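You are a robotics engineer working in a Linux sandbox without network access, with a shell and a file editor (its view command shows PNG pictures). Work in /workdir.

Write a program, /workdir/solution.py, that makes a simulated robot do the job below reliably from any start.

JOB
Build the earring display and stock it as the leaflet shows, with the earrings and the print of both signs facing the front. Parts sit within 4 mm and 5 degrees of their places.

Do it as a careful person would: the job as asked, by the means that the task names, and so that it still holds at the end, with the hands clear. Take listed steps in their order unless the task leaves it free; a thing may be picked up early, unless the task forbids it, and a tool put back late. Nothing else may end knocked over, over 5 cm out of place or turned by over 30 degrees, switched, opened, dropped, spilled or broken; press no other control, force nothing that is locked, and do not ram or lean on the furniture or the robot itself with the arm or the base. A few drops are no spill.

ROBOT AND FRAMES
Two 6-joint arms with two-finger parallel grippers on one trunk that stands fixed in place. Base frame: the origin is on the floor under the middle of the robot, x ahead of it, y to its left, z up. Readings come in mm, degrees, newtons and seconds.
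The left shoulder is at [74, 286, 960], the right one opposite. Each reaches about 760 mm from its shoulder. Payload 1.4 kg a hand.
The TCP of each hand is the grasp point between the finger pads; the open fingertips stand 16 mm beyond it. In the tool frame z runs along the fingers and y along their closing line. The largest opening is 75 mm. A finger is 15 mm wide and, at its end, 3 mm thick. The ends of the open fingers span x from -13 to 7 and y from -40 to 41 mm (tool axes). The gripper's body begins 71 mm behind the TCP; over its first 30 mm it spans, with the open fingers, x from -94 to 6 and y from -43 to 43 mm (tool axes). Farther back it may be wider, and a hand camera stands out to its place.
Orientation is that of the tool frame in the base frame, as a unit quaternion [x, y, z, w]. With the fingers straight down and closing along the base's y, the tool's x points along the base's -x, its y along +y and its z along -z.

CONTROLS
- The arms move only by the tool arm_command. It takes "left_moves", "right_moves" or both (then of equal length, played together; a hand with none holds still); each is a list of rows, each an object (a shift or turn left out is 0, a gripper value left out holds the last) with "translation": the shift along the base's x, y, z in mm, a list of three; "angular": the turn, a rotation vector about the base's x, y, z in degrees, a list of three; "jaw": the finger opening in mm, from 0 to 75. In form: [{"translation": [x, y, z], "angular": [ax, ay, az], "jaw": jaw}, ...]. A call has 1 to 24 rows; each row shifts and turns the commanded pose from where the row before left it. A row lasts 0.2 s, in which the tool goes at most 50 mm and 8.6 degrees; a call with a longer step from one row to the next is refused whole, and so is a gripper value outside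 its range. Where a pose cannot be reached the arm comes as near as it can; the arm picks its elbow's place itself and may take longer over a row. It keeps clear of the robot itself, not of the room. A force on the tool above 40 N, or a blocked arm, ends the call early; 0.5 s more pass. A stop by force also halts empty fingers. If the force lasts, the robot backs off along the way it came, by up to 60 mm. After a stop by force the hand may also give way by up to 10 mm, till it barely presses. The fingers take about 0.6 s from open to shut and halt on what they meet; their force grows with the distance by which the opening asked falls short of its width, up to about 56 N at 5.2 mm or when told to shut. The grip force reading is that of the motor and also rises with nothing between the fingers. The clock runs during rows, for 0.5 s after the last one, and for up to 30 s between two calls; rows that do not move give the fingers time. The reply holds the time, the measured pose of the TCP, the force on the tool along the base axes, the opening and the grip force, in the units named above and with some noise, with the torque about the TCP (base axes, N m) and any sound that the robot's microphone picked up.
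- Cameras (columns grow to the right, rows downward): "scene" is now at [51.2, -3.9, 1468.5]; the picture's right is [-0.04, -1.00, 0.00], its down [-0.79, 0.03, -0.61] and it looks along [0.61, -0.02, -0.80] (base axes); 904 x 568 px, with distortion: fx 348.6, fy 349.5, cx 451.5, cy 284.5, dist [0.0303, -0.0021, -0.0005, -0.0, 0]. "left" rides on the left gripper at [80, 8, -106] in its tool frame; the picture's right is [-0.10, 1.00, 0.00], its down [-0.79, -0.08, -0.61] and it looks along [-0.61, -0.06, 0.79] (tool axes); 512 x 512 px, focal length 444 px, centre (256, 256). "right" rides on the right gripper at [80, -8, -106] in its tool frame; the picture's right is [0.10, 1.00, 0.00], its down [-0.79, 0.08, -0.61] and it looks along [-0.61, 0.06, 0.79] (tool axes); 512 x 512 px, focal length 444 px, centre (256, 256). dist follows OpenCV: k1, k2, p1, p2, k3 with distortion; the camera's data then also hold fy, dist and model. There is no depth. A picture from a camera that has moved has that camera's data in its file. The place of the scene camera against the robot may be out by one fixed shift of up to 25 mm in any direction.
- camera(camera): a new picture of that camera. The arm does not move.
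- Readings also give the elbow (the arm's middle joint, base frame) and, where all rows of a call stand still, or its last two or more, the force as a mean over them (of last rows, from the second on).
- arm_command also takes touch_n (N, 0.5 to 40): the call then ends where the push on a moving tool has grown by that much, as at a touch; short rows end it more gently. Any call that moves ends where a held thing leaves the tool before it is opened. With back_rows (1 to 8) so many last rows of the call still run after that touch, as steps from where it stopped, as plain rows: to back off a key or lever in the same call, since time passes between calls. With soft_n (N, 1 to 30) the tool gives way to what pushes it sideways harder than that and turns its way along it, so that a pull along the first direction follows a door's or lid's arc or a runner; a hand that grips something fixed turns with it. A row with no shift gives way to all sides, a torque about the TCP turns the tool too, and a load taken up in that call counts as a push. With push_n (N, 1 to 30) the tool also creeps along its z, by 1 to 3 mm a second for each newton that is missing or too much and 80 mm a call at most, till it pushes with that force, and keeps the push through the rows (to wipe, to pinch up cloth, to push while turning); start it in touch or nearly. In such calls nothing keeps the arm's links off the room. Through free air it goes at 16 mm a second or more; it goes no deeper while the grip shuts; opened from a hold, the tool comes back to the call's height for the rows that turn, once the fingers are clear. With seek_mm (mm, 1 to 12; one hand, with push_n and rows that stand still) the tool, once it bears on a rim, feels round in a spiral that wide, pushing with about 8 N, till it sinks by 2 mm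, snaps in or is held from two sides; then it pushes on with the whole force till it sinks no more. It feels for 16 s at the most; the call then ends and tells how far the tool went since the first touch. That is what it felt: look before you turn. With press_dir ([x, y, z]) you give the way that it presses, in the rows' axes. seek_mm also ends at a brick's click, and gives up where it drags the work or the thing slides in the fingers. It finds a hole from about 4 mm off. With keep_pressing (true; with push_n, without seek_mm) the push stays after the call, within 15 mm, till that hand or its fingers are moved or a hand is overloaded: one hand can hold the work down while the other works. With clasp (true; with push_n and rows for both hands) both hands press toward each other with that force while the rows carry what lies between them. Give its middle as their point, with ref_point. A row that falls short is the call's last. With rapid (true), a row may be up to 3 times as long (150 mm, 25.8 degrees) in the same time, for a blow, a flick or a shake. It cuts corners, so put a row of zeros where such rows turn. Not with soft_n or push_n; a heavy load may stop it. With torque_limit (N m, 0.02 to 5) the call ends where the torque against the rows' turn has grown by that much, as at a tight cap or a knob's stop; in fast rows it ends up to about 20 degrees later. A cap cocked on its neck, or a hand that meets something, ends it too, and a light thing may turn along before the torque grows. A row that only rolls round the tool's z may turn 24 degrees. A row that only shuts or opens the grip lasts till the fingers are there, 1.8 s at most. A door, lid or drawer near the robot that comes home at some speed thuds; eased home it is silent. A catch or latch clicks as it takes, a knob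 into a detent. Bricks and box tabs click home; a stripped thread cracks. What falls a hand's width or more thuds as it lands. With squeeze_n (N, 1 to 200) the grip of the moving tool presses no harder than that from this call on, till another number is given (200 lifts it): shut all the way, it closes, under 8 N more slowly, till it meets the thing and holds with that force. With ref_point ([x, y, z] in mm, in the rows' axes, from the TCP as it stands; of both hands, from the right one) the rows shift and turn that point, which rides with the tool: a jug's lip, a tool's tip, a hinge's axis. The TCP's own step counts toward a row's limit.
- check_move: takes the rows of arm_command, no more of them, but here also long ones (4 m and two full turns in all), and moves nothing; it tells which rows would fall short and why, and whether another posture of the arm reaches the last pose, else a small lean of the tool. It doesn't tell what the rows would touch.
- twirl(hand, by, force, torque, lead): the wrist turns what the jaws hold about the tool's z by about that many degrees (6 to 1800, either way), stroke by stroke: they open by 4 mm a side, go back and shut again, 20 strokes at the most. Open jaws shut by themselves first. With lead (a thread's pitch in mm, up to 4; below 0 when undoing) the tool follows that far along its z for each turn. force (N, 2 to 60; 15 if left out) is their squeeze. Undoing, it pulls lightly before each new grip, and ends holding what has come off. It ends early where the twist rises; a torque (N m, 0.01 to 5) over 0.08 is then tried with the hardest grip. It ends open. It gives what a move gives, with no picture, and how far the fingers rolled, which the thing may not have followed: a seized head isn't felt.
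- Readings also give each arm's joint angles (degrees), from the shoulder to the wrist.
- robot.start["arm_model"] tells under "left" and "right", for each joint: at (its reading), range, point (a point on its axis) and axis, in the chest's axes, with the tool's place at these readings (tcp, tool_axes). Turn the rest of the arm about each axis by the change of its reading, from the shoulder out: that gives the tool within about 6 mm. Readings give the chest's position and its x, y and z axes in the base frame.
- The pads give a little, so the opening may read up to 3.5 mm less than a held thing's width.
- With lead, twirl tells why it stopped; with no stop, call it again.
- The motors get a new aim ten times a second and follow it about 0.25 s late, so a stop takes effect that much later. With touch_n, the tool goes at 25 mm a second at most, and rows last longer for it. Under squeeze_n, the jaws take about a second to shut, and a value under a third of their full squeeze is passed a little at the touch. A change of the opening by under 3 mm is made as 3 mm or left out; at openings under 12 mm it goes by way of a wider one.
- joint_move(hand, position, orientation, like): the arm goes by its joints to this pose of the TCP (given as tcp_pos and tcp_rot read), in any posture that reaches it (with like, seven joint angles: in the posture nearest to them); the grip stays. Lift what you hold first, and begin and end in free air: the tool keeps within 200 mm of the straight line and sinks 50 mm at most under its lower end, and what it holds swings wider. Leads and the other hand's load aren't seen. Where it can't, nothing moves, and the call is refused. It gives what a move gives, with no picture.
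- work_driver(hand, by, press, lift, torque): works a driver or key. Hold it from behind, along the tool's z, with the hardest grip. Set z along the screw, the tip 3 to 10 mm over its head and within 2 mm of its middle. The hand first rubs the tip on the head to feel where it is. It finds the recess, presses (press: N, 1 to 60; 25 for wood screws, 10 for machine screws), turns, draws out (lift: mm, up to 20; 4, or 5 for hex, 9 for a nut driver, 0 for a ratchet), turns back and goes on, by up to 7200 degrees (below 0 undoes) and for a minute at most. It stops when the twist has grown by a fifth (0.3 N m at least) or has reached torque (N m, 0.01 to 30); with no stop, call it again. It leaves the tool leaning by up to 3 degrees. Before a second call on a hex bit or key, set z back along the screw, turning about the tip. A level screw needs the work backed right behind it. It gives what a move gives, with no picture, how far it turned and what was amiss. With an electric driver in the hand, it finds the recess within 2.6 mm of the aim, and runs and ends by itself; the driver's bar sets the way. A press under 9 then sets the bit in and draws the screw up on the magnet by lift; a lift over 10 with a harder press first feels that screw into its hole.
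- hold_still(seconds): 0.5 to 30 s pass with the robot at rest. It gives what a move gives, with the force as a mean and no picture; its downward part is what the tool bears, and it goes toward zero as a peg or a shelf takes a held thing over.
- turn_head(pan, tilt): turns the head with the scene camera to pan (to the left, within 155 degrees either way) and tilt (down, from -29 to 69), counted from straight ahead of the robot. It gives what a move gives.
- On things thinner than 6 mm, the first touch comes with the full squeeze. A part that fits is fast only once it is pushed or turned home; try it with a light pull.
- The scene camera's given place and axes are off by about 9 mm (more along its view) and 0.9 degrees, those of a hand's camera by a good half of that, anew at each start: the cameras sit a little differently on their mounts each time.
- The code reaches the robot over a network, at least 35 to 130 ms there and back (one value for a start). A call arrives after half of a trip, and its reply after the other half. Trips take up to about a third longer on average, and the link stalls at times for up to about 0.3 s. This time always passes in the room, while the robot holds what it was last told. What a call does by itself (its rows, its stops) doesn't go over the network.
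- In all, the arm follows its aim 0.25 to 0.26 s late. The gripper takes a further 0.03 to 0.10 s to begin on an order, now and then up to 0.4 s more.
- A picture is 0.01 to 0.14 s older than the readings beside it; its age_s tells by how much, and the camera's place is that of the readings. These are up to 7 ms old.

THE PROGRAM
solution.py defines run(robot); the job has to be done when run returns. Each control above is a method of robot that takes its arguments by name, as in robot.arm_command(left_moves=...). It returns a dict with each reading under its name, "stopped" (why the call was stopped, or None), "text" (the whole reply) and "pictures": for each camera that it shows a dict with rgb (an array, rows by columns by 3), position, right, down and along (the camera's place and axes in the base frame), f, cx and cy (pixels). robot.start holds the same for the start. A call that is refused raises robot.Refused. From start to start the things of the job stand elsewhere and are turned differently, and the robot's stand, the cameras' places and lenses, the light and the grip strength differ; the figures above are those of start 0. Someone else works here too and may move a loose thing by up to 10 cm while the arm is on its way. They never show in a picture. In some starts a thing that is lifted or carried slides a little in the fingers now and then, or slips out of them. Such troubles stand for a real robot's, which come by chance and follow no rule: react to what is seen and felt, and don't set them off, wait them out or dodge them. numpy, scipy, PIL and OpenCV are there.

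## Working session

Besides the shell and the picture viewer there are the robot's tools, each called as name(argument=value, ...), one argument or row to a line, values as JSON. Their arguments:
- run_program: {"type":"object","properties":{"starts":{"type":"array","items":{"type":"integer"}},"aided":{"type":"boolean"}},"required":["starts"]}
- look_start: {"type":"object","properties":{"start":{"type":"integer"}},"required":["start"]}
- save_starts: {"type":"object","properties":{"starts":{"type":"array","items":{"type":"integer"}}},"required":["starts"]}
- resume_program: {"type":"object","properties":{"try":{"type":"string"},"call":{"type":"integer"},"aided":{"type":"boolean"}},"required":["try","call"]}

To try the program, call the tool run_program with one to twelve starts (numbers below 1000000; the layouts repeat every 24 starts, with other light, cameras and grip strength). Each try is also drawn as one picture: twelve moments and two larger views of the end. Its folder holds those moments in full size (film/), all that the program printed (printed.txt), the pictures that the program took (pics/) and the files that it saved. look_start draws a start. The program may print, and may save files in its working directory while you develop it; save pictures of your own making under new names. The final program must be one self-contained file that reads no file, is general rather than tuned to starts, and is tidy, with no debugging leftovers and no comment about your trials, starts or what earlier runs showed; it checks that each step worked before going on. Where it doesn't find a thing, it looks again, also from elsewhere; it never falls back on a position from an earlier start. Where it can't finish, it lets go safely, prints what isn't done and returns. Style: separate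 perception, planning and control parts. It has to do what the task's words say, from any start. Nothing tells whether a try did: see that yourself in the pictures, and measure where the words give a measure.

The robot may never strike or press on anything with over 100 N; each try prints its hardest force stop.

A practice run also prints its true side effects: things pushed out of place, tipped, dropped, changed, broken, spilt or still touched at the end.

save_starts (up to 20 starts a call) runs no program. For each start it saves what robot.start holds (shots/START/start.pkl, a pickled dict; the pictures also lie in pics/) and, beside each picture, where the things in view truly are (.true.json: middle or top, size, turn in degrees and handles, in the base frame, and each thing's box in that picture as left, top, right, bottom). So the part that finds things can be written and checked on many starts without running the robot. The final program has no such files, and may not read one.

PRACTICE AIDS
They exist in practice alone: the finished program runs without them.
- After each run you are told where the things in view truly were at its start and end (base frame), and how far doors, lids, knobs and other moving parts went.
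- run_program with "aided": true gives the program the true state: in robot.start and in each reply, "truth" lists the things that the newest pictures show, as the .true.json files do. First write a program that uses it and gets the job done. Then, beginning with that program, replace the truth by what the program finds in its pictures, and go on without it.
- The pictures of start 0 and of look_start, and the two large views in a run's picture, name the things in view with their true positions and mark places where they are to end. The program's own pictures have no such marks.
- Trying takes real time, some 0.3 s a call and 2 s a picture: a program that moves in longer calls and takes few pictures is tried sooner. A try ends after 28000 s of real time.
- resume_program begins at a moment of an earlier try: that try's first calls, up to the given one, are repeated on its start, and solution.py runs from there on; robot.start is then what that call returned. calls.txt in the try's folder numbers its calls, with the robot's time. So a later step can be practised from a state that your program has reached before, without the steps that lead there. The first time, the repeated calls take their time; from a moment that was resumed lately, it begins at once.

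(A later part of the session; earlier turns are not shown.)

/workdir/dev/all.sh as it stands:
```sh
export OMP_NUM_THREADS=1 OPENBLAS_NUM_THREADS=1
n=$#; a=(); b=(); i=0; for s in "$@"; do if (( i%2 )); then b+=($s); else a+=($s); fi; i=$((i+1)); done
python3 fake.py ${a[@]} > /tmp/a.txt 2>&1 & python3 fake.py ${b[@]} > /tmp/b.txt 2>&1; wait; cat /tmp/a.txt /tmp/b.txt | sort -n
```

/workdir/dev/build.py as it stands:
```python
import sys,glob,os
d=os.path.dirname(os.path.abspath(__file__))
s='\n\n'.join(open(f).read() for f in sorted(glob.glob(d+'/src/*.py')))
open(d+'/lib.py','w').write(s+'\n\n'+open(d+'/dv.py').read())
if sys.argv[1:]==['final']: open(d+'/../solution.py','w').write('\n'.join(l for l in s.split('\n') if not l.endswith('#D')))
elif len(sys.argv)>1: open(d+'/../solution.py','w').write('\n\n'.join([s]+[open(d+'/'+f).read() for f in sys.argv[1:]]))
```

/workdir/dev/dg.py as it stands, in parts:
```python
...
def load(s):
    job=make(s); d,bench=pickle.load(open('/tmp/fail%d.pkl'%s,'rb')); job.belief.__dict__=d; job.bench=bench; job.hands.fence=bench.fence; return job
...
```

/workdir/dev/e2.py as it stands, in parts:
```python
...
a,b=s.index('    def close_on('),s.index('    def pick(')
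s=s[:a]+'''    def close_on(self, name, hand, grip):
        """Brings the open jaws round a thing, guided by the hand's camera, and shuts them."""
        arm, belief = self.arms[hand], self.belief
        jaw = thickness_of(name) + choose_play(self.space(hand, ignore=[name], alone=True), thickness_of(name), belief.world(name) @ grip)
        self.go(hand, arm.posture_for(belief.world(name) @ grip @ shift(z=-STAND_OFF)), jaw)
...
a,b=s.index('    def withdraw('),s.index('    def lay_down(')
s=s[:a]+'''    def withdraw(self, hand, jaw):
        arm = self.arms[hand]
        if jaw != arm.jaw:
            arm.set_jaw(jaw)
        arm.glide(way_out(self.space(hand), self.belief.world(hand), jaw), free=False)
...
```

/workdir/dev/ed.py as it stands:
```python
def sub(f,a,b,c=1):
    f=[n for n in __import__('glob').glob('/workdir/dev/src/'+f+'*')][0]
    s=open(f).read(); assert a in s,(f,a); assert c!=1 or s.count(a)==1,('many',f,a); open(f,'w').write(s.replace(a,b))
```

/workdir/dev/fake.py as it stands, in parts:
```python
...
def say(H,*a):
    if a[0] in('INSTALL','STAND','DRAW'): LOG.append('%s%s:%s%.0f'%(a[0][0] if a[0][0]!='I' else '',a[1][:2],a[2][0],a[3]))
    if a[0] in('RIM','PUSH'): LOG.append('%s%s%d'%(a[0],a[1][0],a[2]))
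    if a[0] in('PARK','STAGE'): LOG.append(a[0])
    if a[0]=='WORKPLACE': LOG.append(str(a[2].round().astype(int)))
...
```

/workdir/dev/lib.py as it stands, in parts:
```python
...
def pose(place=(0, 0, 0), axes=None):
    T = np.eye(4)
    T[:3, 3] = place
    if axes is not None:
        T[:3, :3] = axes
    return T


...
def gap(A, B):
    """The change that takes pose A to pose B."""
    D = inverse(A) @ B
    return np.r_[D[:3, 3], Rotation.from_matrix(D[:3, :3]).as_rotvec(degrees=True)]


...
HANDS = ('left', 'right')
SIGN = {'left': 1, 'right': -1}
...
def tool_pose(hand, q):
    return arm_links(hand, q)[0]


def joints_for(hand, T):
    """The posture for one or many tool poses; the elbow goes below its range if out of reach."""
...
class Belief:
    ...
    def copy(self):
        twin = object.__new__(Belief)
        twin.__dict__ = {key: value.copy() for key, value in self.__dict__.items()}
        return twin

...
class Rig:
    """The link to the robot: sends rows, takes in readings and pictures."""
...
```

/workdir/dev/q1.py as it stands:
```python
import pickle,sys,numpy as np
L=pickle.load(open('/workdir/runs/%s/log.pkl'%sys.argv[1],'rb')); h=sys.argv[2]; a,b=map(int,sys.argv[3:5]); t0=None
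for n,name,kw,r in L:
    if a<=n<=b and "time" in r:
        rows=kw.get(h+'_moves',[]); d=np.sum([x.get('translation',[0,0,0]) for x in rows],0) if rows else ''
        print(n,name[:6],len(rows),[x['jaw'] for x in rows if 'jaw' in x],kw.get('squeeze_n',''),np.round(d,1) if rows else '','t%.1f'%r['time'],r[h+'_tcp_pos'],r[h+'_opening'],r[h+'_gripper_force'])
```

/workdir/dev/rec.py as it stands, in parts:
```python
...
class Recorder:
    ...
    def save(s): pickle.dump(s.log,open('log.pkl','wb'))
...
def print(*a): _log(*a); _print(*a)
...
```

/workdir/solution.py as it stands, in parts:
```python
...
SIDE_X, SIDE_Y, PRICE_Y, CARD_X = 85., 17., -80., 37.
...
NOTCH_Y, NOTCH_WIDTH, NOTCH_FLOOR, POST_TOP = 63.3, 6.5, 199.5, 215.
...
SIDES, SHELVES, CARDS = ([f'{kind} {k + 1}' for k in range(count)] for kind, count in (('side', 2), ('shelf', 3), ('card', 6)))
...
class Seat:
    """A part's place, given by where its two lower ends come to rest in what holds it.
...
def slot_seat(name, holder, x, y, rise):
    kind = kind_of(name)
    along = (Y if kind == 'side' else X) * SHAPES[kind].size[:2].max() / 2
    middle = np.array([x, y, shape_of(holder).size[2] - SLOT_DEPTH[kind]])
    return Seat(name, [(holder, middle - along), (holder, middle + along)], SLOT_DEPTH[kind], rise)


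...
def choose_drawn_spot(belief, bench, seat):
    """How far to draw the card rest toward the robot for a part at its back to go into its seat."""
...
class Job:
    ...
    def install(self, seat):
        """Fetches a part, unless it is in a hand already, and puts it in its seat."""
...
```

```bash
cd /workdir/dev; cat > y4.py <<'E'
from ed import sub
sub('j_j',"""        elif awkward and in_rest and seat.kind == 'card' and seat is not self.seats[-4]:
            self.hands.say('STAGE') #D
            self.install(slot_seat(seat.name, self.seats[-4].parent, CARD_X, 0, 11))
""","""        elif awkward and in_rest and seat in card_seats[:-2]:
            self.hands.say('STAGE') #D
            self.install(slot_seat(seat.name, card_seats[-1].parent, CARD_X, 0, 11))
""")
sub('j_j','''        """Where no one grip suits both a part's place and its seat, the part is moved on the way."""
        belief = self.belief
''','''        """Where no one grip suits both a part's place and its seat, the part is moved on the way.

        The card rest is drawn near, a shelf is laid down elsewhere, a card stops over in the bottom shelf.
        """
        belief, card_seats = self.belief, [other for other in self.seats if other.kind == 'card']
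''')
sub('j_j',"spot = choose_drawn_spot(belief, self.bench, self.seats[-1])","spot = choose_drawn_spot(belief, self.bench, header_seat())")
sub('f_se',"""    notches = [(side, (0, NOTCH_Y, NOTCH_FLOOR)) for side in SIDES]
    return seats + [slot_seat('price', 'base', 0, PRICE_Y, 12), Seat('header', notches, POST_TOP - NOTCH_FLOOR, 14)]
""","""    return seats + [slot_seat('price', 'base', 0, PRICE_Y, 12), header_seat()]
""")
sub('f_se',"def seats_in_order(","""def header_seat():
    return Seat('header', [(side, (0, NOTCH_Y, NOTCH_FLOOR)) for side in SIDES], POST_TOP - NOTCH_FLOOR, 14)


def seats_in_order(""")
E
python3 y4.py; python3 build.py dv.py rec.py; bash all.sh 2 9; cat s3.py | head -20; python3 -m pyflakes ../solution.py 2>&1 | head
```

```text
2 [430  35 -93] PARK RIMl41 RIMl18 RIMl21 si:l4 si:l4 sh:l7 sh:l4 sh:l5 ca:r6 ca:r6 ca:r4 Dca:r1 STAGE ca:r3 ca:l3 ca:r3 ca:r4 pr:r3 he:r8 PUSHr11 Sca:l2 Sca:l2 Sca:l2 Sca:l2 Sca:l2 Sca:l2 t72
9 [430  35 -96] PARK RIMl25 si:l3 si:l2 sh:l4 sh:l4 sh:l6 ca:r5 ca:r6 ca:r4 Dca:r1 STAGE ca:r3 ca:l3 ca:r3 ca:r4 pr:r3 he:r8 PUSHr15 Sca:l2 Sca:l2 Sca:l2 Sca:l2 Sca:l2 Sca:l2 t62
from s1 import *
import json,glob
class R:
    def __init__(s,st): s.start=st
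for a in sys.argv[1:]:
    if '_' in a: p,T=scene_of(a); B=fresh()
    else:
        st=pickle.load(open(f'../shots/{a}/start.pkl','rb')); p=st['pictures']['scene']; T=json.load(open(f'../shots/{a}/pics/000_scene.true.json')); B=Rig(R(st)).belief
    t=time.time(); S=Survey(B,p); sh=[]
    def note(s,n,b,sp): sh.append('%.2f/%d'%(b.share(),np.argmin([length(q[:2]-b.belief.spot(n)[:2]) for q in sp])) if b and sp else '-')
    Survey.note=note
    miss=S.locate(); e=errs(B,T); bad=[w for w in e.replace(' rest','R').split() if 'NONE' in w or ('[' in w and (np.abs(eval(w.split(':')[1]))>(32,32,6)).any())]
    col=''
    if 'card rest' in B.parent:
        c=S.card_colours(); L=[t for k,t in truth_list(T) if k=='card']
        for k in CARDS:
            q=B.world(k)[:2,3]; t_=min(L,key=lambda t:length(q-t['centre'][:2]))
            if length(q-t_['centre'][:2])<35 and c[k] not in t_['name']: col+=' WRONG '+k
    print(a,' '.join(sh),bad,col,'t%.0f'%(time.time()-t),flush=True)
python3.13: No module named pyflakes
```

```bash
cd /workdir/dev; python3 s3.py 3 101; python3 - <<'E'
from lib import *
for s in (0,5):
    st=pickle.load(open(f'../shots/{s}/start.pkl','rb'))
    class R: start=st
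    r=Rig(R); print({h:(r.belief.read[h].round(1), gap(tool_pose(h,r.belief.read[h]),r.tool_reading[h]).round(1)) for h in HANDS})
E
```

```text
3 0.60/0 0.72/0 0.78/0 0.69/0 0.71/0 0.71/0 []  t7
101 0.67/1 0.38/3 0.79/1 0.73/0 0.78/0 0.29/5 ['sideR:NONE', '3:NONE']  t8
{'left': (array([-44.8,  18. ,  87.9,  73.4,   0.4, -44.5]), array([-0. , -0. ,  0. , -0. ,  0.1, -0. ])), 'right': (array([-47.3,   4.5, 104.9,  70.3,  -0.7, -47.3]), array([-0. , -0. ,  0. , -0.1,  0.1,  0. ]))}
{'left': (array([-34.6,  22. ,  82.5,  75.2,   0.4, -34.4]), array([-0. ,  0. ,  0. ,  0. ,  0. , -0.1])), 'right': (array([-40.5,   4.9, 104.2,  70.8,  -0.6, -40.1]), array([-0., -0.,  0.,  0.,  0., -0.]))}
```

run_program(
  starts=[40,56,41,24],
  aided=true,
)

```text
start 40: the program ran to its end; ended at 1818 s after 1279 calls; force stops 0; side effects: none; picture: runs/036_start40/film.png
truly, at the start (base frame, mm): display base middle [556.0, 59.0, 750.0], turned 85.0 degrees; stepped side middle [621.0, 353.0, 851.0], turned -91.0 degrees; stepped side middle [619.0, 273.0, 851.0], turned -91.0 degrees; display shelf middle [389.0, 303.0, 746.0], turned -89.0 degrees; display shelf middle [469.0, 341.0, 746.0], turned 102.0 degrees; display shelf middle [381.0, 45.0, 746.0], turned -95.0 degrees; pink earring card middle [533.0, -236.0, 774.0], turned -90.0 degrees; teal earring card middle [463.0, -149.0, 774.0], turned -90.0 degrees; white earring card middle [532.0, -323.0, 774.0], turned -90.0 degrees; pink earring card middle [462.0, -323.0, 774.0], turned -90.0 degrees; teal earring card middle [533.0, -149.0, 774.0], turned -90.0 degrees; white earring card middle [463.0, -236.0, 774.0], turned -90.0 degrees; header sign middle [674.0, -237.0, 766.0],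 turned -90.0 degrees; price sign middle [604.0, -237.0, 765.0], turned -90.0 degrees; floor fan vanes middle [487.0, -616.0, 990.0], turned to 0.0 degrees (shut 0.0, open 180.0); slotted rest middle [620.0, 313.0, 747.0], turned -91.0 degrees
truly, at the end (base frame, mm): display base middle [403.0, 39.0, 750.0], turned -91.0 degrees; stepped side middle [422.0, 123.0, 855.0], turned -91.0 degrees; stepped side middle [417.0, -47.0, 855.0], turned -91.0 degrees; display shelf middle [452.0, 38.0, 870.0], turned -91.0 degrees; display shelf middle [367.0, 39.0, 786.0], turned 88.0 degrees; display shelf middle [410.0, 39.0, 828.0], turned 88.0 degrees; pink earring card middle [367.0, 76.0, 813.0], turned -92.0 degrees; teal earring card middle [451.0, 75.0, 897.0], turned -91.0 degrees; white earring card middle [409.0, 75.0, 855.0], turned -92.0 degrees; pink earring card middle [407.0, 3.0, 855.0], turned -92.0 degrees; teal earring card middle [365.0, 2.0, 813.0], turned -92.0 degrees; white earring card middle [449.0, 0.0, 897.0], turned -91.0 degrees; header sign middle [481.0, 37.0, 958.0], turned -92.0 degrees; price sign middle [322.0, 41.0, 769.0], turned -91.0 degrees; floor fan vanes middle [487.0, -616.0, 990.0], turned to 0.0 degrees (shut 0.0, open 180.0); candle lid middle [450.0, 585.0, 748.0], turned -90.0 degrees
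truly, parts that move: floor fan vanes turns from 0 (shut) to 180 (open) degrees: 0 at the start, 0 to 0 on the way, 0 at the end
Trying again: the base has slipped out of the hand.
Trying again: the base has slipped out of the hand.
Trying again: a pose is out of reach.
Trying again: the card rest is not at the hand.

start 56: the program ran to its end; ended at 2377 s after 1516 calls; force stops 0; side effects: none; picture: runs/036_start56/film.png
truly, at the start (base frame, mm): display base middle [619.0, 39.0, 750.0], turned -86.0 degrees; stepped side middle [755.0, 333.0, 851.0], turned -109.0 degrees; stepped side middle [730.0, 257.0, 851.0], turned -109.0 degrees; display shelf middle [428.0, 265.0, 746.0], turned -88.0 degrees; display shelf middle [567.0, 359.0, 746.0], turned -84.0 degrees; display shelf middle [428.0, 23.0, 746.0], turned 88.0 degrees; pink earring card middle [525.0, -232.0, 774.0], turned -90.0 degrees; teal earring card middle [456.0, -145.0, 774.0], turned -90.0 degrees; white earring card middle [525.0, -319.0, 774.0], turned -90.0 degrees; pink earring card middle [455.0, -319.0, 774.0], turned -90.0 degrees; teal earring card middle [526.0, -145.0, 774.0], turned -90.0 degrees; white earring card middle [455.0, -232.0, 774.0], turned -90.0 degrees; header sign middle [667.0, -233.0, 766.0], turned -90.0 degrees; price sign middle [597.0, -232.0, 765.0], turned -90.0 degrees; floor fan vanes middle [537.0, -616.0, 990.0], turned to 0.0 degrees (shut 0.0, open 180.0)
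truly, at the end (base frame, mm): display base middle [414.0, 35.0, 750.0], turned -90.0 degrees; stepped side middle [431.0, 120.0, 855.0], turned -90.0 degrees; stepped side middle [431.0, -50.0, 855.0], turned -90.0 degrees; display shelf middle [463.0, 35.0, 870.0], turned -90.0 degrees; display shelf middle [379.0, 35.0, 786.0], turned -90.0 degrees; display shelf middle [422.0, 35.0, 828.0], turned -90.0 degrees; pink earring card middle [377.0, 72.0, 813.0], turned -90.0 degrees; teal earring card middle [461.0, 72.0, 897.0], turned -90.0 degrees; white earring card middle [419.0, 73.0, 855.0], turned -90.0 degrees; pink earring card middle [419.0, -3.0, 855.0], turned -90.0 degrees; teal earring card middle [377.0, -2.0, 813.0], turned -90.0 degrees; white earring card middle [461.0, -3.0, 897.0], turned -90.0 degrees; header sign middle [493.0, 34.0, 958.0], turned -90.0 degrees; price sign middle [334.0, 35.0, 769.0], turned -91.0 degrees; floor fan vanes middle [537.0, -616.0, 990.0], turned to 0.0 degrees (shut 0.0, open 180.0); candle lid middle [500.0, 585.0, 748.0], turned -90.0 degrees
truly, parts that move: floor fan vanes turns from 0 (shut) to 180 (open) degrees: 0 at the start, 0 to 0 on the way, 0 at the end
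Trying again: the shelf 1 is not where it was.

start 41: the program ran to its end; ended at 183 s after 76 calls; force stops 0; side effects: none; picture: runs/036_start41/film.png
truly, at the start (base frame, mm): display base middle [644.0, 19.0, 750.0], turned -173.0 degrees; stepped side middle [771.0, 293.0, 851.0], turned -85.0 degrees; stepped side middle [779.0, 213.0, 851.0], turned -85.0 degrees; display shelf middle [429.0, 273.0, 746.0], turned 82.0 degrees; display shelf middle [544.0, 294.0, 746.0], turned -95.0 degrees; display shelf middle [439.0, -33.0, 746.0], turned 111.0 degrees; pink earring card middle [499.0, -290.0, 774.0], turned -88.0 degrees; teal earring card middle [425.0, -206.0, 774.0], turned -88.0 degrees; white earring card middle [502.0, -377.0, 774.0], turned -88.0 degrees; pink earring card middle [432.0, -380.0, 774.0], turned -88.0 degrees; teal earring card middle [495.0, -203.0, 774.0], turned -88.0 degrees; white earring card middle [429.0, -293.0, 774.0], turned -88.0 degrees; header sign middle [640.0, -284.0, 766.0], turned -88.0 degrees; price sign middle [570.0, -287.0, 765.0], turned -88.0 degrees; candle lid middle [500.0, 535.0, 748.0], turned -90.0 degrees; floor fan vanes middle [537.0, -666.0, 990.0], turned to 0.0 degrees (shut 0.0, open 180.0)
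truly, at the end (base frame, mm): display base middle [644.0, 19.0, 750.0], turned -173.0 degrees; stepped side middle [771.0, 293.0, 851.0], turned -85.0 degrees; stepped side middle [779.0, 213.0, 851.0], turned -85.0 degrees; display shelf middle [429.0, 273.0, 746.0], turned 82.0 degrees; display shelf middle [544.0, 294.0, 746.0], turned -95.0 degrees; display shelf middle [586.0, 427.0, 746.0], turned 160.0 degrees; pink earring card middle [499.0, -290.0, 774.0], turned -88.0 degrees; teal earring card middle [425.0, -206.0, 774.0], turned -88.0 degrees; white earring card middle [502.0, -377.0, 774.0], turned -88.0 degrees; pink earring card middle [432.0, -380.0, 774.0], turned -88.0 degrees; teal earring card middle [495.0, -203.0, 774.0], turned -88.0 degrees; white earring card middle [429.0, -293.0, 774.0], turned -88.0 degrees; header sign middle [640.0, -284.0, 766.0], turned -88.0 degrees; price sign middle [570.0, -287.0, 765.0], turned -88.0 degrees; card rest middle [535.0, -289.0, 749.0], turned -88.0 degrees; candle lid middle [500.0, 535.0, 748.0], turned -90.0 degrees
truly, parts that move: floor fan vanes turns from 0 (shut) to 180 (open) degrees: 0 at the start, 0 to 0 on the way, 0 at the end
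Trying again: the left camera does not find the base.
Trying again: no hold on the base is in reach.
Trying again: no hold on the base is in reach.
Trying again: no hold on the base is in reach.
Trying again: no hold on the base is in reach.
Trying again: no hold on the base is in reach.
Trying again: no hold on the base is in reach.
Trying again: no hold on the base is in reach.
Trying again: no hold on the base is in reach.
Trying again: no hold on the base is in reach.
Trying again: no hold on the base is in reach.
Trying again: no hold on the base is in reach.
Giving up: no hold on the base is in reach.  Not done: base, side 1, side 2, shelf 1, shelf 2, shelf 3, card 1, card 2, card 3, card 4, card 5, card 6, price, header, card rest, upright cards.

start 24: the program ran to its end; ended at 701 s after 515 calls; force stops 5, the hardest at 40 N; side effects: none; picture: runs/036_start24/film.png
truly, at the start (base frame, mm): display base middle [657.0, -45.0, 750.0], turned -87.0 degrees; stepped side middle [728.0, 256.0, 851.0], turned -72.0 degrees; stepped side middle [754.0, 180.0, 851.0], turned -72.0 degrees; display shelf middle [418.0, 306.0, 746.0], turned 78.0 degrees; display shelf middle [544.0, 216.0, 746.0], turned -108.0 degrees; display shelf middle [437.0, 17.0, 746.0], turned -98.0 degrees; pink earring card middle [491.0, -348.0, 774.0], turned -87.0 degrees; teal earring card middle [418.0, -265.0, 774.0], turned -87.0 degrees; white earring card middle [495.0, -435.0, 774.0], turned -87.0 degrees; pink earring card middle [425.0, -438.0, 774.0], turned -87.0 degrees; teal earring card middle [488.0, -261.0, 774.0], turned -87.0 degrees; white earring card middle [422.0, -352.0, 774.0], turned -87.0 degrees; header sign middle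 [633.0, -342.0, 766.0], turned -87.0 degrees; price sign middle [563.0, -345.0, 765.0], turned -87.0 degrees; candle lid middle [500.0, 485.0, 748.0], turned -90.0 degrees; candle lid middle [500.0, 570.0, 748.0], turned -90.0 degrees
truly, at the end (base frame, mm): display base middle [425.0, -6.0, 750.0], turned -95.0 degrees; stepped side middle [450.0, 77.0, 855.0], turned -95.0 degrees; stepped side middle [434.0, -92.0, 855.0], turned -95.0 degrees; display shelf middle [474.0, -11.0, 870.0], turned -95.0 degrees; display shelf middle [390.0, -4.0, 786.0], turned -95.0 degrees; display shelf middle [432.0, -7.0, 828.0], turned -95.0 degrees; pink earring card middle [491.0, -348.0, 774.0], turned -87.0 degrees; teal earring card middle [416.0, -264.0, 774.0], turned -87.0 degrees; white earring card middle [495.0, -435.0, 774.0], turned -87.0 degrees; pink earring card middle [425.0, -439.0, 774.0], turned -87.0 degrees; teal earring card middle [487.0, -261.0, 774.0], turned -87.0 degrees; white earring card middle [466.0, -47.0, 897.0], turned -95.0 degrees; header sign middle [632.0, -342.0, 766.0], turned -87.0 degrees; price sign middle [562.0, -345.0, 765.0], turned -87.0 degrees; card rest middle [527.0, -347.0, 749.0], turned -87.0 degrees; candle lid middle [500.0, 485.0, 748.0], turned -90.0 degrees
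truly, parts that move: floor fan vanes turns from 0 (shut) to 180 (open) degrees: 0 at the start, 0 to 0 on the way, 0 at the end
Trying again: the card 1 does not catch.
Trying again: stopped in row 9 (right hand): the force on the tool passed its limit at 40 N (the readings are from after the stop); the commanded pose is now the measured one.
Trying again: stopped in row 3 (right hand): the force on the tool passed its limit at 40 N (the readings are from after the stop); the commanded pose is now the measured one.
Trying again: stopped in row 6 (right hand): the force on the tool passed its limit at 40 N (the readings are from after the stop); the commanded pose is now the measured one.
Giving up: stopped in row 4 (right hand): the force on the tool passed its limit at 40 N (the readings are from after the stop); the commanded pose is now the measured one.  Not done: card 1, card 3, card 4, card 5, card 6, price, header, card rest, upright cards.
While clearing the hands: stopped in row 3 (right hand): the force on the tool passed its limit at 40 N (the readings are from after the stop); the commanded pose is now the measured one.
```

```bash
cd /workdir/dev; sed -n '/INSTALL card 1/,$p' ../runs/036_start24/say.txt | cut -c1-150 | head -70
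```

```text
395 INSTALL card 1 right 4.43 1 [6.1,0.,62.1] [-0.4,-0.,-0.9]
404 close 34.00 [0.4,1.1,1.9,-0.8,-0.2,-0.1]
408 held 0.90 [0.6,-0.1,2.3,-0.,-0.1,-0.]
413     high [-5.3,2.1,37.1] [-4.3,1.9,47.4] [-0.1,10.8,0.2] lean [0.2,0.3]
416     catch17 [-5.8,-2.5,13.3] [-4.7,-2.7,24.2] [-0.5,11.4,0.2] lean [0.2,0.4]
419     catch18 [-4.8,-0.6,-0.1] [-3.9,-0.6,10.] [-0.4,10.6,0.1] lean [0.1,0.4]
422     level [-6.7,-0.2,0.7] [-5.1,-2.1,13.8] [0.6,13.7,1.9] lean [0.2,0.4]
425     level [-3.9,-0.4,7.5] [-3.9,-1.,9.9] [0.2,2.5,0.7] lean [-0.4,-0.2]
429     catch17 [-8.6,-0.3,16.] [-7.6,-0.2,26.3] [0.,10.7,-0.1] lean [0.3,0.3]
432     catch18 [-8.1,-1.8,9.4] [-6.9,-2.,20.8] [-0.1,12.,0.3] lean [-0.2,-0.3]
435     catch24 [-5.6,-0.5,3.8] [-4.6,-0.8,14.3] [-0.4,10.9,0.4] lean [0.7,0.6]
438     level [-6.,-0.4,2.3] [-4.4,-1.4,15.4] [0.3,13.8,1.] lean [0.2,0.1]
441     level [-5.3,-0.5,7.4] [-5.2,-0.9,10.] [-0.1,2.7,0.5] lean [-0.9,-0.9]
445     catch17 [-10.8,2.4,16.3] [-9.7,2.1,27.2] [0.5,11.4,0.2] lean [0.2,0.2]
448     catch18 [-6.4,-0.5,5.2] [-5.3,-0.5,15.8] [-0.1,11.2,0.] lean [0.2,0.1]
451     level [-6.4,-0.3,3.7] [-4.8,-1.,16.9] [0.3,13.8,0.6] lean [0.2,0.1]
454     level [-5.6,-0.5,7.5] [-5.6,-1.3,9.9] [-0.2,2.5,0.9] lean [-0.6,-0.5]
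458     catch17 [-11.4,1.1,17.] [-10.3,1.2,28.1] [0.3,11.5,-0.1] lean [0.1,0.2]
461     catch18 [-6.7,-0.5,5.1] [-5.6,-0.7,15.8] [-0.2,11.2,0.3] lean [-0.1,0.1]
464     level [-7.2,-0.5,3.7] [-5.6,-1.,17.1] [0.1,14.1,0.5] lean [0.1,0.2]
467     level [-6.1,-0.5,7.5] [-6.,-1.3,9.8] [0.3,2.3,0.8] lean [-0.4,-0.2]
471     catch17 [-7.6,-1.9,12.4] [-6.6,-1.5,22.5] [-0.5,10.6,-0.3] lean [0.1,0.4]
474     catch18 [-7.1,-0.5,5.2] [-6.,-0.7,15.9] [-0.1,11.2,0.2] lean [0.3,0.5]
477     level [-7.5,-0.5,3.4] [-5.7,-1.2,17.] [0.,14.4,0.8] lean [0.4,0.6]
480     level [-5.6,-0.5,7.7] [-5.5,-1.5,9.8] [0.2,2.2,1.] lean [-0.2,-0.1]
484     catch17 [-8.2,1.1,15.9] [-7.2,1.3,26.2] [0.,10.8,-0.2] lean [0.3,0.4]
487     catch18 [-5.6,-0.5,5.] [-4.5,-0.8,15.9] [-0.2,11.5,0.3] lean [0.5,0.6]
490     level [-5.,-0.4,4.2] [-3.4,-0.7,17.4] [0.2,13.9,0.3] lean [0.4,0.5]
493     level [-2.8,-0.4,7.5] [-2.8,-1.2,9.7] [0.1,2.3,0.9] lean [-0.7,-0.6]
Trying again: the card 1 does not catch.
Trying again: stopped in row 9 (right hand): the force on the tool passed its limit at 40 N (the readings are from after the stop); the commanded pose
Trying again: stopped in row 3 (right hand): the force on the tool passed its limit at 40 N (the readings are from after the stop); the commanded pose
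Trying again: stopped in row 6 (right hand): the force on the tool passed its limit at 40 N (the readings are from after the stop); the commanded pose
Giving up: stopped in row 4 (right hand): the force on the tool passed its limit at 40 N (the readings are from after the stop); the commanded pose is
While clearing the hands: stopped in row 3 (right hand): the force on the tool passed its limit at 40 N (the readings are from after the stop); the co
end t=701
```

```bash
cd /workdir/dev; head -30 ../runs/036_start41/say.txt | cut -c1-150; echo; grep -B6 -A3 "Trying" ../runs/036_start40/say.txt | cut -c1-150
```

```text
   search card rest 0.64 [ 532. -297.  -89.]
   search side rest 0.71 [782. 245. -86.]
   search base 0.80 [ 645.   11. -174.]
   search shelf 1 0.75 [433. 268.  81.]
   search shelf 2 0.77 [549. 288.  85.]
   search shelf 3 0.76 [440. -39. 111.]
12   look 0.17 s2.2 card rest=0.13/52 side rest=0.28/20 base=0.19/164 shelf 1=0.00/0 shelf 2=0.07/39 shelf 3=0.00/0 BAD
Trying again: the left camera does not find the base.
23 calibrated left [-0.4,-0.9,-1.,-4.3,-2.2,0.6] [5.1,0.6,-0.8,0.1,-0.6,0.2]
32 calibrated right [-1.4,0.3,-0.9,-0.8,-0.1,-1.3] [5.9,2.,-8.1,-0.2,0.2,0.2]
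33 WORKPLACE [658.2,5.7,-174.4] [430.,-25.,-90.] 47
33 PARK shelf 3 [451.,-41.6,110.1] [620.,415.,160.] left 8.54
41 close 60.00 [-0.,-0.5,0.1,-0.1,-0.1,0.1]
45 held 35.10 [-1.4,0.1,0.7,0.1,-0.3,0.2]
Trying again: no hold on the base is in reach.
56 WORKPLACE [658.1,4.6,-174.3] [430.,-25.,-90.] 48
Trying again: no hold on the base is in reach.
58 WORKPLACE [658.1,4.6,-174.3] [430.,-25.,-90.] 49
Trying again: no hold on the base is in reach.
60 WORKPLACE [658.1,4.6,-174.3] [430.,-25.,-90.] 48
Trying again: no hold on the base is in reach.
62 WORKPLACE [658.1,4.6,-174.3] [430.,-25.,-90.] 48
Trying again: no hold on the base is in reach.
64 WORKPLACE [658.1,4.6,-174.3] [430.,-25.,-90.] 47
Trying again: no hold on the base is in reach.
66 WORKPLACE [658.1,4.6,-174.3] [430.,-25.,-90.] 45
Trying again: no hold on the base is in reach.
68 WORKPLACE [658.1,4.6,-174.3] [430.,-25.,-90.] 51
Trying again: no hold on the base is in reach.
70 WORKPLACE [658.1,4.6,-174.3] [430.,-25.,-90.] 48

66 RIM left 38 65 [-101.8,-0.2,25.7] [0.,-0.6,-0.8]
78    rim [0.4,-1.5,-0.1,0.2,0.1,0.4]
82    slide [-26.3,-2.4,-26.4] lag [-5.7,2.2,-0.9] F 17.00 slip [0.4,1.3,0.1] 26.50
85    slide [-28.6,3.4,-21.] lag [-4.9,3.3,0.6] F 18.12 slip [0.1,0.8,-0.] 26.50
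88    slide [-27.9,4.6,-27.5] lag [-2.4,3.5,-0.] F 19.09 slip [0.,1.,-0.1] 26.50
91    slide [-2.9,3.7,-39.9] lag [-1.,0.3,-5.6] F 19.62 slip [-0.1,1.3,0.9] 26.50
Trying again: the base has slipped out of the hand.
   search base 0.68 [486.  75.  31.]
98 WORKPLACE [485.9,75.3,31.3] [400.,50.,-90.] 40
98 RIM right 29 40 [-101.8,34.2,25.7] [-0.,0.6,-0.8]
106    rim [1.8,2.,-0.1,-0.2,-0.2,0.3]
110    slide [-9.2,-1.,-38.2] lag [-5.3,1.4,-12.9] F 17.00 slip [0.6,3.4,-0.6] 27.50
113    slide [-9.9,2.3,-35.4] lag [-2.8,-2.1,-8.7] F 20.44 slip [-0.5,-2.,0.6] 26.90
116    slide [-8.9,-0.9,-38.6] lag [-5.5,-0.7,-11.3] F 22.69 slip [0.3,4.,0.9] 26.90
119    slide [-10.,0.3,-33.7] lag [-3.5,-9.,-7.5] F 23.00 slip [0.1,-6.,4.3] 26.50
Trying again: the base has slipped out of the hand.
   search base 0.70 [461.  82. -15.]
126 WORKPLACE [461.1,81.8,-15.4] [400.,50.,-90.] 25
126 RIM left 25 25 [-101.8,19.3,25.8] [0.,-0.2,-1.]
--
690     level [-2.7,-0.1,1.5] [-1.3,-0.3,13.6] [0.3,12.7,0.1] lean [0.2,0.6]
693     level [0.8,0.2,0.5] [0.8,0.4,1.2] [0.7,0.8,-0.2] lean [0.1,0.5]
698     DONE T[364,76,813]/-91/6
698 INSTALL price right 3.20 1 [0.,0.,43.] [0.,0.,-1.]
709 close 34.00 [-2.5,-3.6,-1.4,1.2,-0.5,-0.1]
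713 held 1.00 [-3.5,0.,0.2,0.,-0.9,-0.]
Trying again: a pose is out of reach.
725     high [-5.3,-1.9,33.] [-3.8,-1.8,45.2] [0.1,14.2,-0.1] lean [0.1,0.3]
728     catch17 [-5.5,0.1,20.3] [-4.1,0.3,32.] [-0.1,13.5,-0.2] lean [0.1,0.3]
731     catch18 [-0.8,-0.7,2.3] [0.3,-0.7,12.7] [-0.,12.,-0.] lean [0.1,0.3]
--
810     press_home [0.2,-1.,-8.] [0.2,-0.9,-11.3] [-0.7,-1.1,-0.1] lean [1.8,2.]
813     press_home [1.,-0.2,0.9] [1.,-0.6,1.] [0.2,0.,0.1] lean [2.2,2.4]
816     straighten [0.,0.2,0.6] [0.3,-0.7,1.] [0.5,0.1,0.3] lean [-0.6,-0.3]
821     DONE [0.4,0.4,0.5] [0.9,-0.4,0.5] [0.2,0.,0.2] 0.09 T[481,37,958]/-92/0
821 PUSH right 18 18 [6.1,-129.5,23.1] [-0.4,-0.,-0.9]
833   look 0.23 s3.9 card rest=0.23/52 BAD
Trying again: the card rest is not at the hand.
   search card rest 0.74 [ 445. -220.  -88.]
839 PUSH right 18 18 [6.1,-129.5,23.1] [-0.4,-0.,-0.9]
850    slide [23.1,-1.7,-0.8] lag [4.2,-4.6,-2.3] F 3.00 slip [-0.8,0.5,4.6] 0.00
```

```bash
cd /workdir/dev; python3 - <<'E'
from PIL import Image
r='../runs/036_start24/'
import glob
fs=[r+'fit%04d.jpg'%n for n in (419,425,493)]
ims=[Image.open(f) for f in fs]; w,h=ims[0].size
S=Image.new('RGB',(w,h*3))
for i,m in enumerate(ims): S.paste(m,(0,i*h))
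S.resize((w*2//3,h*2)).save('/tmp/a.png'); print(w,h)
E
python3 q1.py 036_start24 right 491 516 | cut -c1-200; sed -n '/INSTALL card 2/,/INSTALL card 1/p' ../runs/036_start24/say.txt | cut -c1-150
```

```text
1536 768
491 arm_co 15 []  [ -1.8  17.6 -24.9] t663.7 [470.2, 39.4, 951.0] 0.9 56.2
494 arm_co 5 []  [ 2.8  6.4 23.7] t667.0 [471.6, 37.5, 955.7] 0.9 56.4
495 arm_co 1 [0.0] 200 [0 0 0] t667.7 [471.6, 37.7, 955.6] 0.9 55.8
496 arm_co 9 []  [-0.9 -3.2 30.2] t669.9 [495.3, 54.2, 992.1] 0.9 55.6
497 arm_co 1 [0.0] 200 [0 0 0] t670.7 [489.7, 49.5, 963.8] 0.9 55.4
498 arm_co 9 []  [-13.3 -10.3  -6.8] t671.7 [487.1, 47.2, 960.5] 0.9 55.6
499 arm_co 1 [0.0] 200 [0 0 0] t672.5 [488.1, 47.9, 960.7] 0.9 55.6
500 arm_co 9 []  [-6.5 -4.8 21.9] t674.2 [489.1, 47.8, 967.5] 0.9 56.1
501 arm_co 1 [0.0] 200 [0 0 0] t675.0 [491.2, 48.2, 972.8] 0.9 55.9
502 arm_co 9 []  [-6.  -5.3 26.3] t676.3 [488.9, 48.4, 968.7] 0.9 56.6
503 arm_co 1 [0.0] 200 [0 0 0] t677.0 [486.6, 46.8, 961.1] 0.9 56.5
504 arm_co 9 []  [-9.6 -7.7 13.9] t678.1 [485.0, 48.3, 961.6] 0.9 55.7
505 arm_co 23 []  [ -68.9 -326.  -127.8] t684.4 [420.2, -275.0, 841.9] 0.9 55.8
507 arm_co 1 []  [ -1.7   3.8 -12.8] t685.5 [417.7, -273.3, 827.6] 0.9 55.9
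508 arm_co 2 []  [  0.1  -0.2 -10.4] t686.5 [418.2, -272.8, 823.8] 0.9 55.7
509 arm_co 6 []  [ -3.3  -1.  -11.7] t688.3 [418.4, -273.6, 822.7] 0.9 55.9
510 arm_co 1 []  [ 6.   1.3 23.1] t689.1 [418.5, -273.7, 825.7] 0.9 56.2
511 arm_co 1 [18.0] 200 [0 0 0] t690.0 [418.4, -274.1, 825.4] 18.0 0.1
512 arm_co 6 []  [  2.2 -17.8  37.3] t691.8 [417.4, -289.3, 854.1] 18.0 0.0
514 arm_co 0 []   t696.2 [417.8, -289.4, 854.4] 18.0 0.0
515 arm_co 19 []  [-161.1  -81.9  149.8] t700.6 [263.3, -372.5, 1011.8] 18.0 0.0
357 INSTALL card 2 right 3.66 1 [4.1,0.,62.1] [-0.3,-0.,-1.]
367 close 34.00 [0.5,0.2,0.7,-0.2,-0.1,0.2]
371 held 0.90 [0.4,-0.,0.6,-0.,-0.2,-0.]
378     high [-9.6,-0.3,33.7] [-8.6,0.4,44.1] [0.4,11.,-0.8] lean [-0.1,-0.]
381     catch17 [-5.8,0.1,17.1] [-4.6,-0.1,28.3] [0.2,11.8,0.2] lean [-0.,0.1]
384     catch18 [-3.9,-0.7,6.2] [-2.8,0.2,17.2] [-0.7,11.6,-0.8] lean [-0.1,-0.]
387     level [-4.5,0.,0.3] [-3.1,0.1,12.3] [-0.1,12.7,-0.1] lean [-0.1,-0.]
390     level [1.6,-0.2,0.] [1.6,0.5,-0.2] [0.4,-0.3,-0.7] lean [-0.4,-0.3]
395     DONE T[467,-48,897]/-95/6
395 INSTALL card 1 right 4.43 1 [6.1,0.,62.1] [-0.4,-0.,-0.9]
```

View /tmp/a.png

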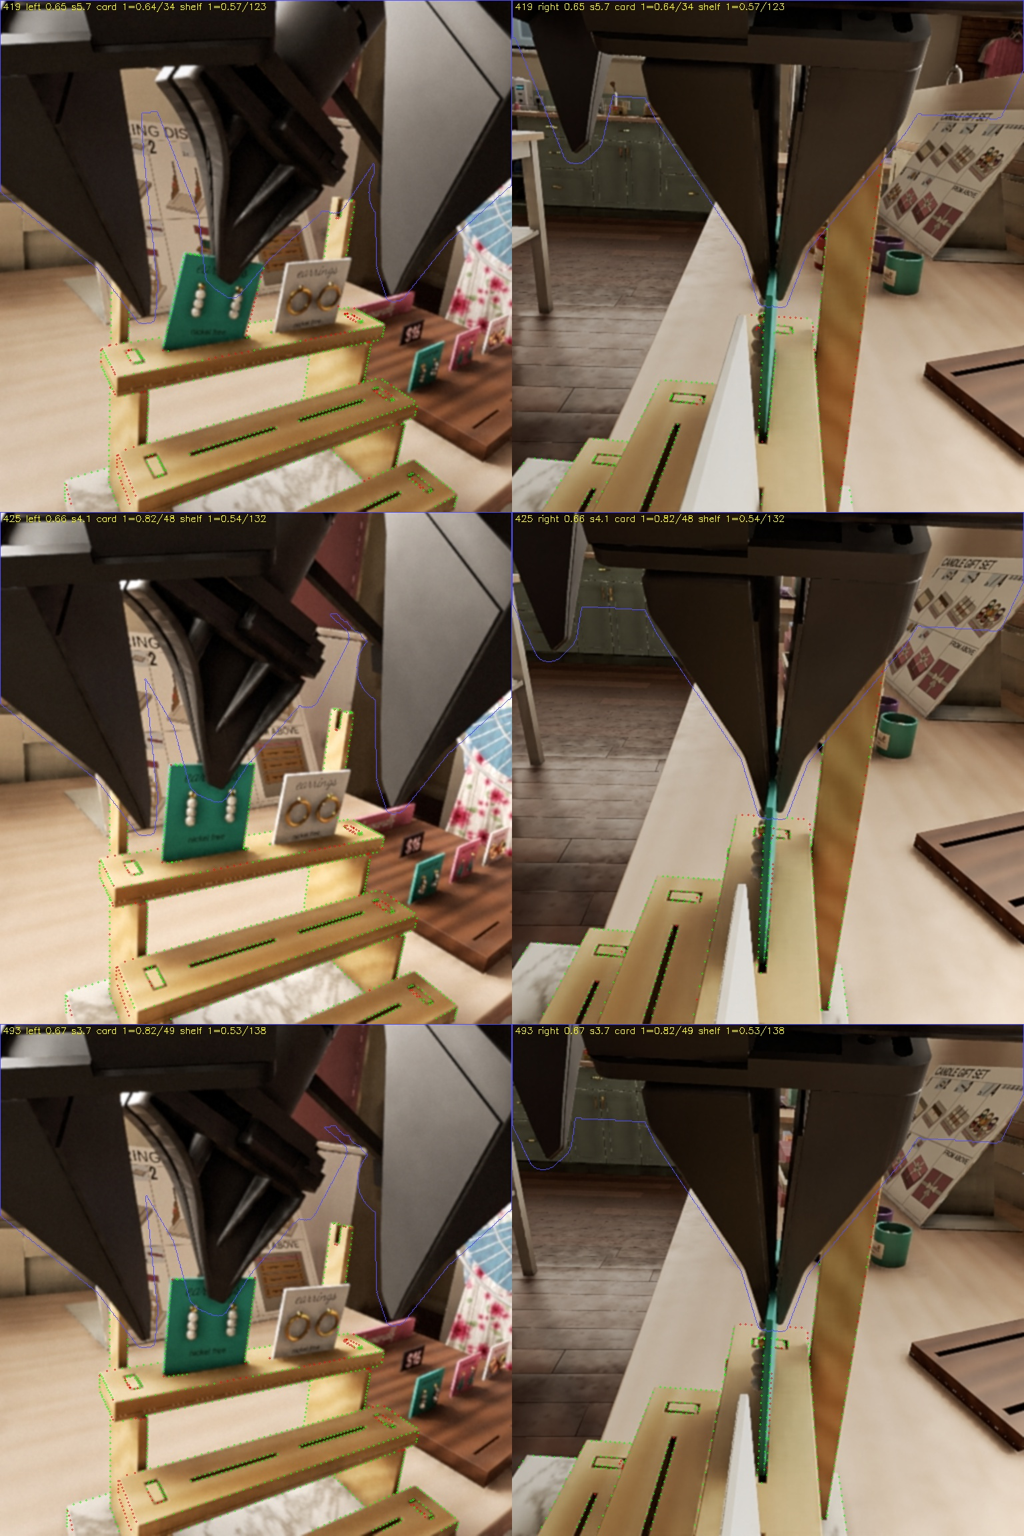

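```bash
cd /workdir/dev; cat > q8.py <<'E'
from lib import *
L=pickle.load(open('/workdir/runs/%s/log.pkl'%sys.argv[1],'rb')); h=sys.argv[2]; a,b=map(int,sys.argv[3:5])
C=None; sign=SIGN[h]
for n,name,kw,r in L:
    if 'time' not in r: continue
    T=pose(r[h+'_tcp_pos'],Rotation.from_quat(r[h+'_tcp_rot']).as_matrix())
    if C is None: C=T.copy()
    rows=kw.get(h+'_moves',[])
    for x in rows:
        C[:3,3]+=x.get('translation',0); C[:3,:3]=Rotation.from_rotvec(x.get('angular',[0,0,0]),degrees=True).as_matrix()@C[:3,:3]
    q=(np.delete(r[h+'_joint angles'],2)-(0,0,0,0,90,0))*(-sign,1,1,1,sign,-sign)
    if a<=n<=b and rows: print(n,len(rows),'q',q.round(1),'trail',(joints_for(h,C)-q).round(1),'d',(C[:3,3]-T[:3,3]).round(1),'F',np.round(r[h+'_force']),r['text'][:60] if r['stopped'] or 'reach' in r['text'] else '')
    if r['stopped'] and rows: C=T.copy()
E
python3 q8.py 036_start24 right 405 440;python3 q8.py 036_start24 right 488 506
```

```text
405 1 q [ -1.1  25.5 113.1  37.4  25.  -89.2] trail [-0.2 -0.8  0.4  0.1  0.6  0.1] d [-1.   0.8  3.4] F [ 2.  0. -2.] 
406 1 q [ -0.9  25.6 113.2  37.3  25.  -89.1] trail [-0.1 -0.1 -0.  -0.   0.2 -0.1] d [ 0.8 -0.2  0.7] F [-2. -0. -0.] 
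407 6 q [ -1.1  22.  110.5  43.4  25.  -89.1] trail [-0.3 -0.6 -0.5  0.2  0.2 -0.1] d [ 3.5 -1.6  6. ] F [ 0. -0. -2.] 
409 24 q [ 20.9  38.8  61.8  43.5  40.7 -25.9] trail [ 0.5  0.9 -0.  -0.6 -0.4  0.9] d [ 0.4  4.  -7. ] F [-7. -3. -2.] 
410 7 q [ 32.6  37.4  58.3  53.5  28.6 -41.6] trail [ 0.4 -0.8  0.6 -0.6 -0.4 -0.1] d [-1.3  1.8  4.7] F [3. 2. 0.] 
414 6 q [ 32.8  36.6  65.   47.9  29.3 -41.3] trail [ 0.3 -1.5  1.3 -1.5  0.4  0.5] d [-2.5  3.8  8.1] F [7. 4. 2.] 
417 6 q [ 33.   37.1  67.3  45.5  28.2 -40.8] trail [ 0.1  1.1  0.5  0.1 -0.3  0.2] d [ -2.4  -1.5 -12.5] F [3. 0. 4.] 
420 8 q [ 31.8  34.   73.1  40.3  30.5 -41. ] trail [-0.3 -0.5  0.5  0.1  0.4 -0.2] d [-0.5 -2.7  1.7] F [3. 2. 0.] 
423 15 q [ 36.3  45.7  49.5  59.1  19.8 -38.6] trail [ 0.4  2.1  0.6  0.4 -1.6  0.4] d [ -3.   -4.  -23.6] F [-6. -5.  1.] 
426 10 q [ 33.   36.4  65.2  46.9  27.2 -38.4] trail [-0.4 -1.2  0.8 -0.7  0.7  0.3] d [ 0.7 -1.4  7.6] F [5. 4. 1.] 
427 1 q [ 33.4  36.8  64.3  47.5  27.2 -38.1] trail [ 0.2  0.9  0.2 -0.6  0.6  0.2] d [-0.5  3.  -6.9] F [-2. -1. -2.] 
430 6 q [ 32.8  35.7  68.   44.4  28.3 -38.5] trail [-0.3 -0.   1.2 -0.3 -0.3 -0.3] d [-0.4 -4.6 -7.4] F [2. 1. 3.] 
433 11 q [ 32.6  36.5  67.5  45.   27.7 -38.6] trail [-0.  -0.6  1.2 -0.7 -1.   0.7] d [ 0.2 -3.4 -1.8] F [3. 2. 1.] 
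436 8 q [ 31.8  33.7  73.2  39.8  29.7 -38.7] trail [-0.5 -0.8  1.3 -0.7  0.3  0.1] d [-0.1 -4.1 -0.3] F [7. 5. 3.] 
439 15 q [ 36.5  46.2  48.5  59.2  19.6 -37.5] trail [ 0.1  1.7  1.5 -0.  -2.   0.4] d [ -2.2  -7.  -24.5] F [4. 3. 6.] 
488 8 q [ 31.6  33.4  73.3  39.9  29.6 -38.2] trail [-0.4 -0.6  1.4 -1.  -0.1  0. ] d [ 1.  -3.8 -2.4] F [7. 3. 2.] 
491 15 q [ 36.4  45.8  49.3  59.2  19.3 -37.7] trail [ 0.2  1.8  1.1  0.1 -1.9  0.5] d [ -2.   -5.7 -23.2] F [-9. -7.  1.] 
494 5 q [ 36.8  49.9  40.1  66.3  17.2 -37.3] trail [ 0.3  0.2  0.7 -0.9 -0.3  0.6] d [-0.6  2.7 -4.3] F [-4. -3. -3.] 
495 1 q [ 36.8  50.   39.9  66.4  17.2 -37.2] trail [ 0.3  0.1  0.9 -1.  -0.3  0.5] d [-0.6  2.5 -4.2] F [-6. -4. -3.] 
496 9 q [ 36.7  52.3  29.7  66.1  17.4 -37.5] trail [  0.3   5.2 -10.6  14.   -0.6  -0.1] d [-25.2 -17.2 -10.5] F [-6. -5. -2.] time: 669.9
left_tcp_pos: [356.1, 79.5, 980.6]
left_tcp_rot:
497 1 q [ 36.6  54.9  29.9  68.1  17.4 -37.5] trail [ 0.1 -2.4 -0.6 -1.8 -0.1  0. ] d [ 5.6  4.7 28.3] F [-2. -2. -5.] 
498 9 q [ 36.7  54.7  30.8  68.4  17.2 -37.5] trail [ -0.1   2.5 -10.8   7.8   0.2   0.1] d [-5.1 -3.3 24.8] F [4. 2. 3.] time: 671.7
left_tcp_pos: [356.2, 79.6, 980.6]
left_tcp_rot:
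499 1 q [ 36.6  55.1  30.   68.5  17.2 -37.5] trail [ 0.1 -0.3  0.6 -0.  -0.   0.1] d [-1.  -0.7 -0.2] F [9. 6. 3.] 
500 9 q [ 36.5  54.4  29.9  68.4  17.5 -37.5] trail [ 0.1  3.  -9.9  8.4 -0.2  0.1] d [-8.5 -5.4 14.9] F [-3. -3. -1.] time: 674.2
left_tcp_pos: [356.2, 79.6, 980.6]
left_tcp_rot:
501 1 q [ 36.4  54.1  29.6  68.1  17.5 -37.5] trail [ 0.1  0.4  0.2  0.4  0.1 -0.1] d [-2.1 -0.4 -5.3] F [8. 6. 3.] 
502 9 q [ 36.5  54.5  29.6  68.6  17.8 -37.4] trail [-0.1  1.7 -9.6  7.5 -0.3 -0. ] d [-5.8 -5.9 25.1] F [-8. -6. -3.] time: 676.3
left_tcp_pos: [356.2, 79.6, 980.6]
left_tcp_rot:
503 1 q [ 36.5  55.2  29.6  69.2  17.8 -37.4] trail [-0.  -0.7 -0.1 -0.6 -0.  -0. ] d [2.3 1.6 7.6] F [-0. -1. -1.] 
504 9 q [ 36.6  54.8  30.4  68.8  18.2 -37.3] trail [ -0.2   2.5 -10.4   8.5  -0.4  -0.1] d [-5.7 -7.6 21. ] F [-1. -1.  2.] time: 678.1
left_tcp_pos: [356.2, 79.6, 980.6]
left_tcp_rot:
505 23 q [ -0.7  20.6 112.4  39.7  24.5 -84.6] trail [-0.2  0.9  0.6 -0.3 -0.4 -0.6] d [-4.1 -2.7 -8.1] F [-0.  1.  1.] 
```

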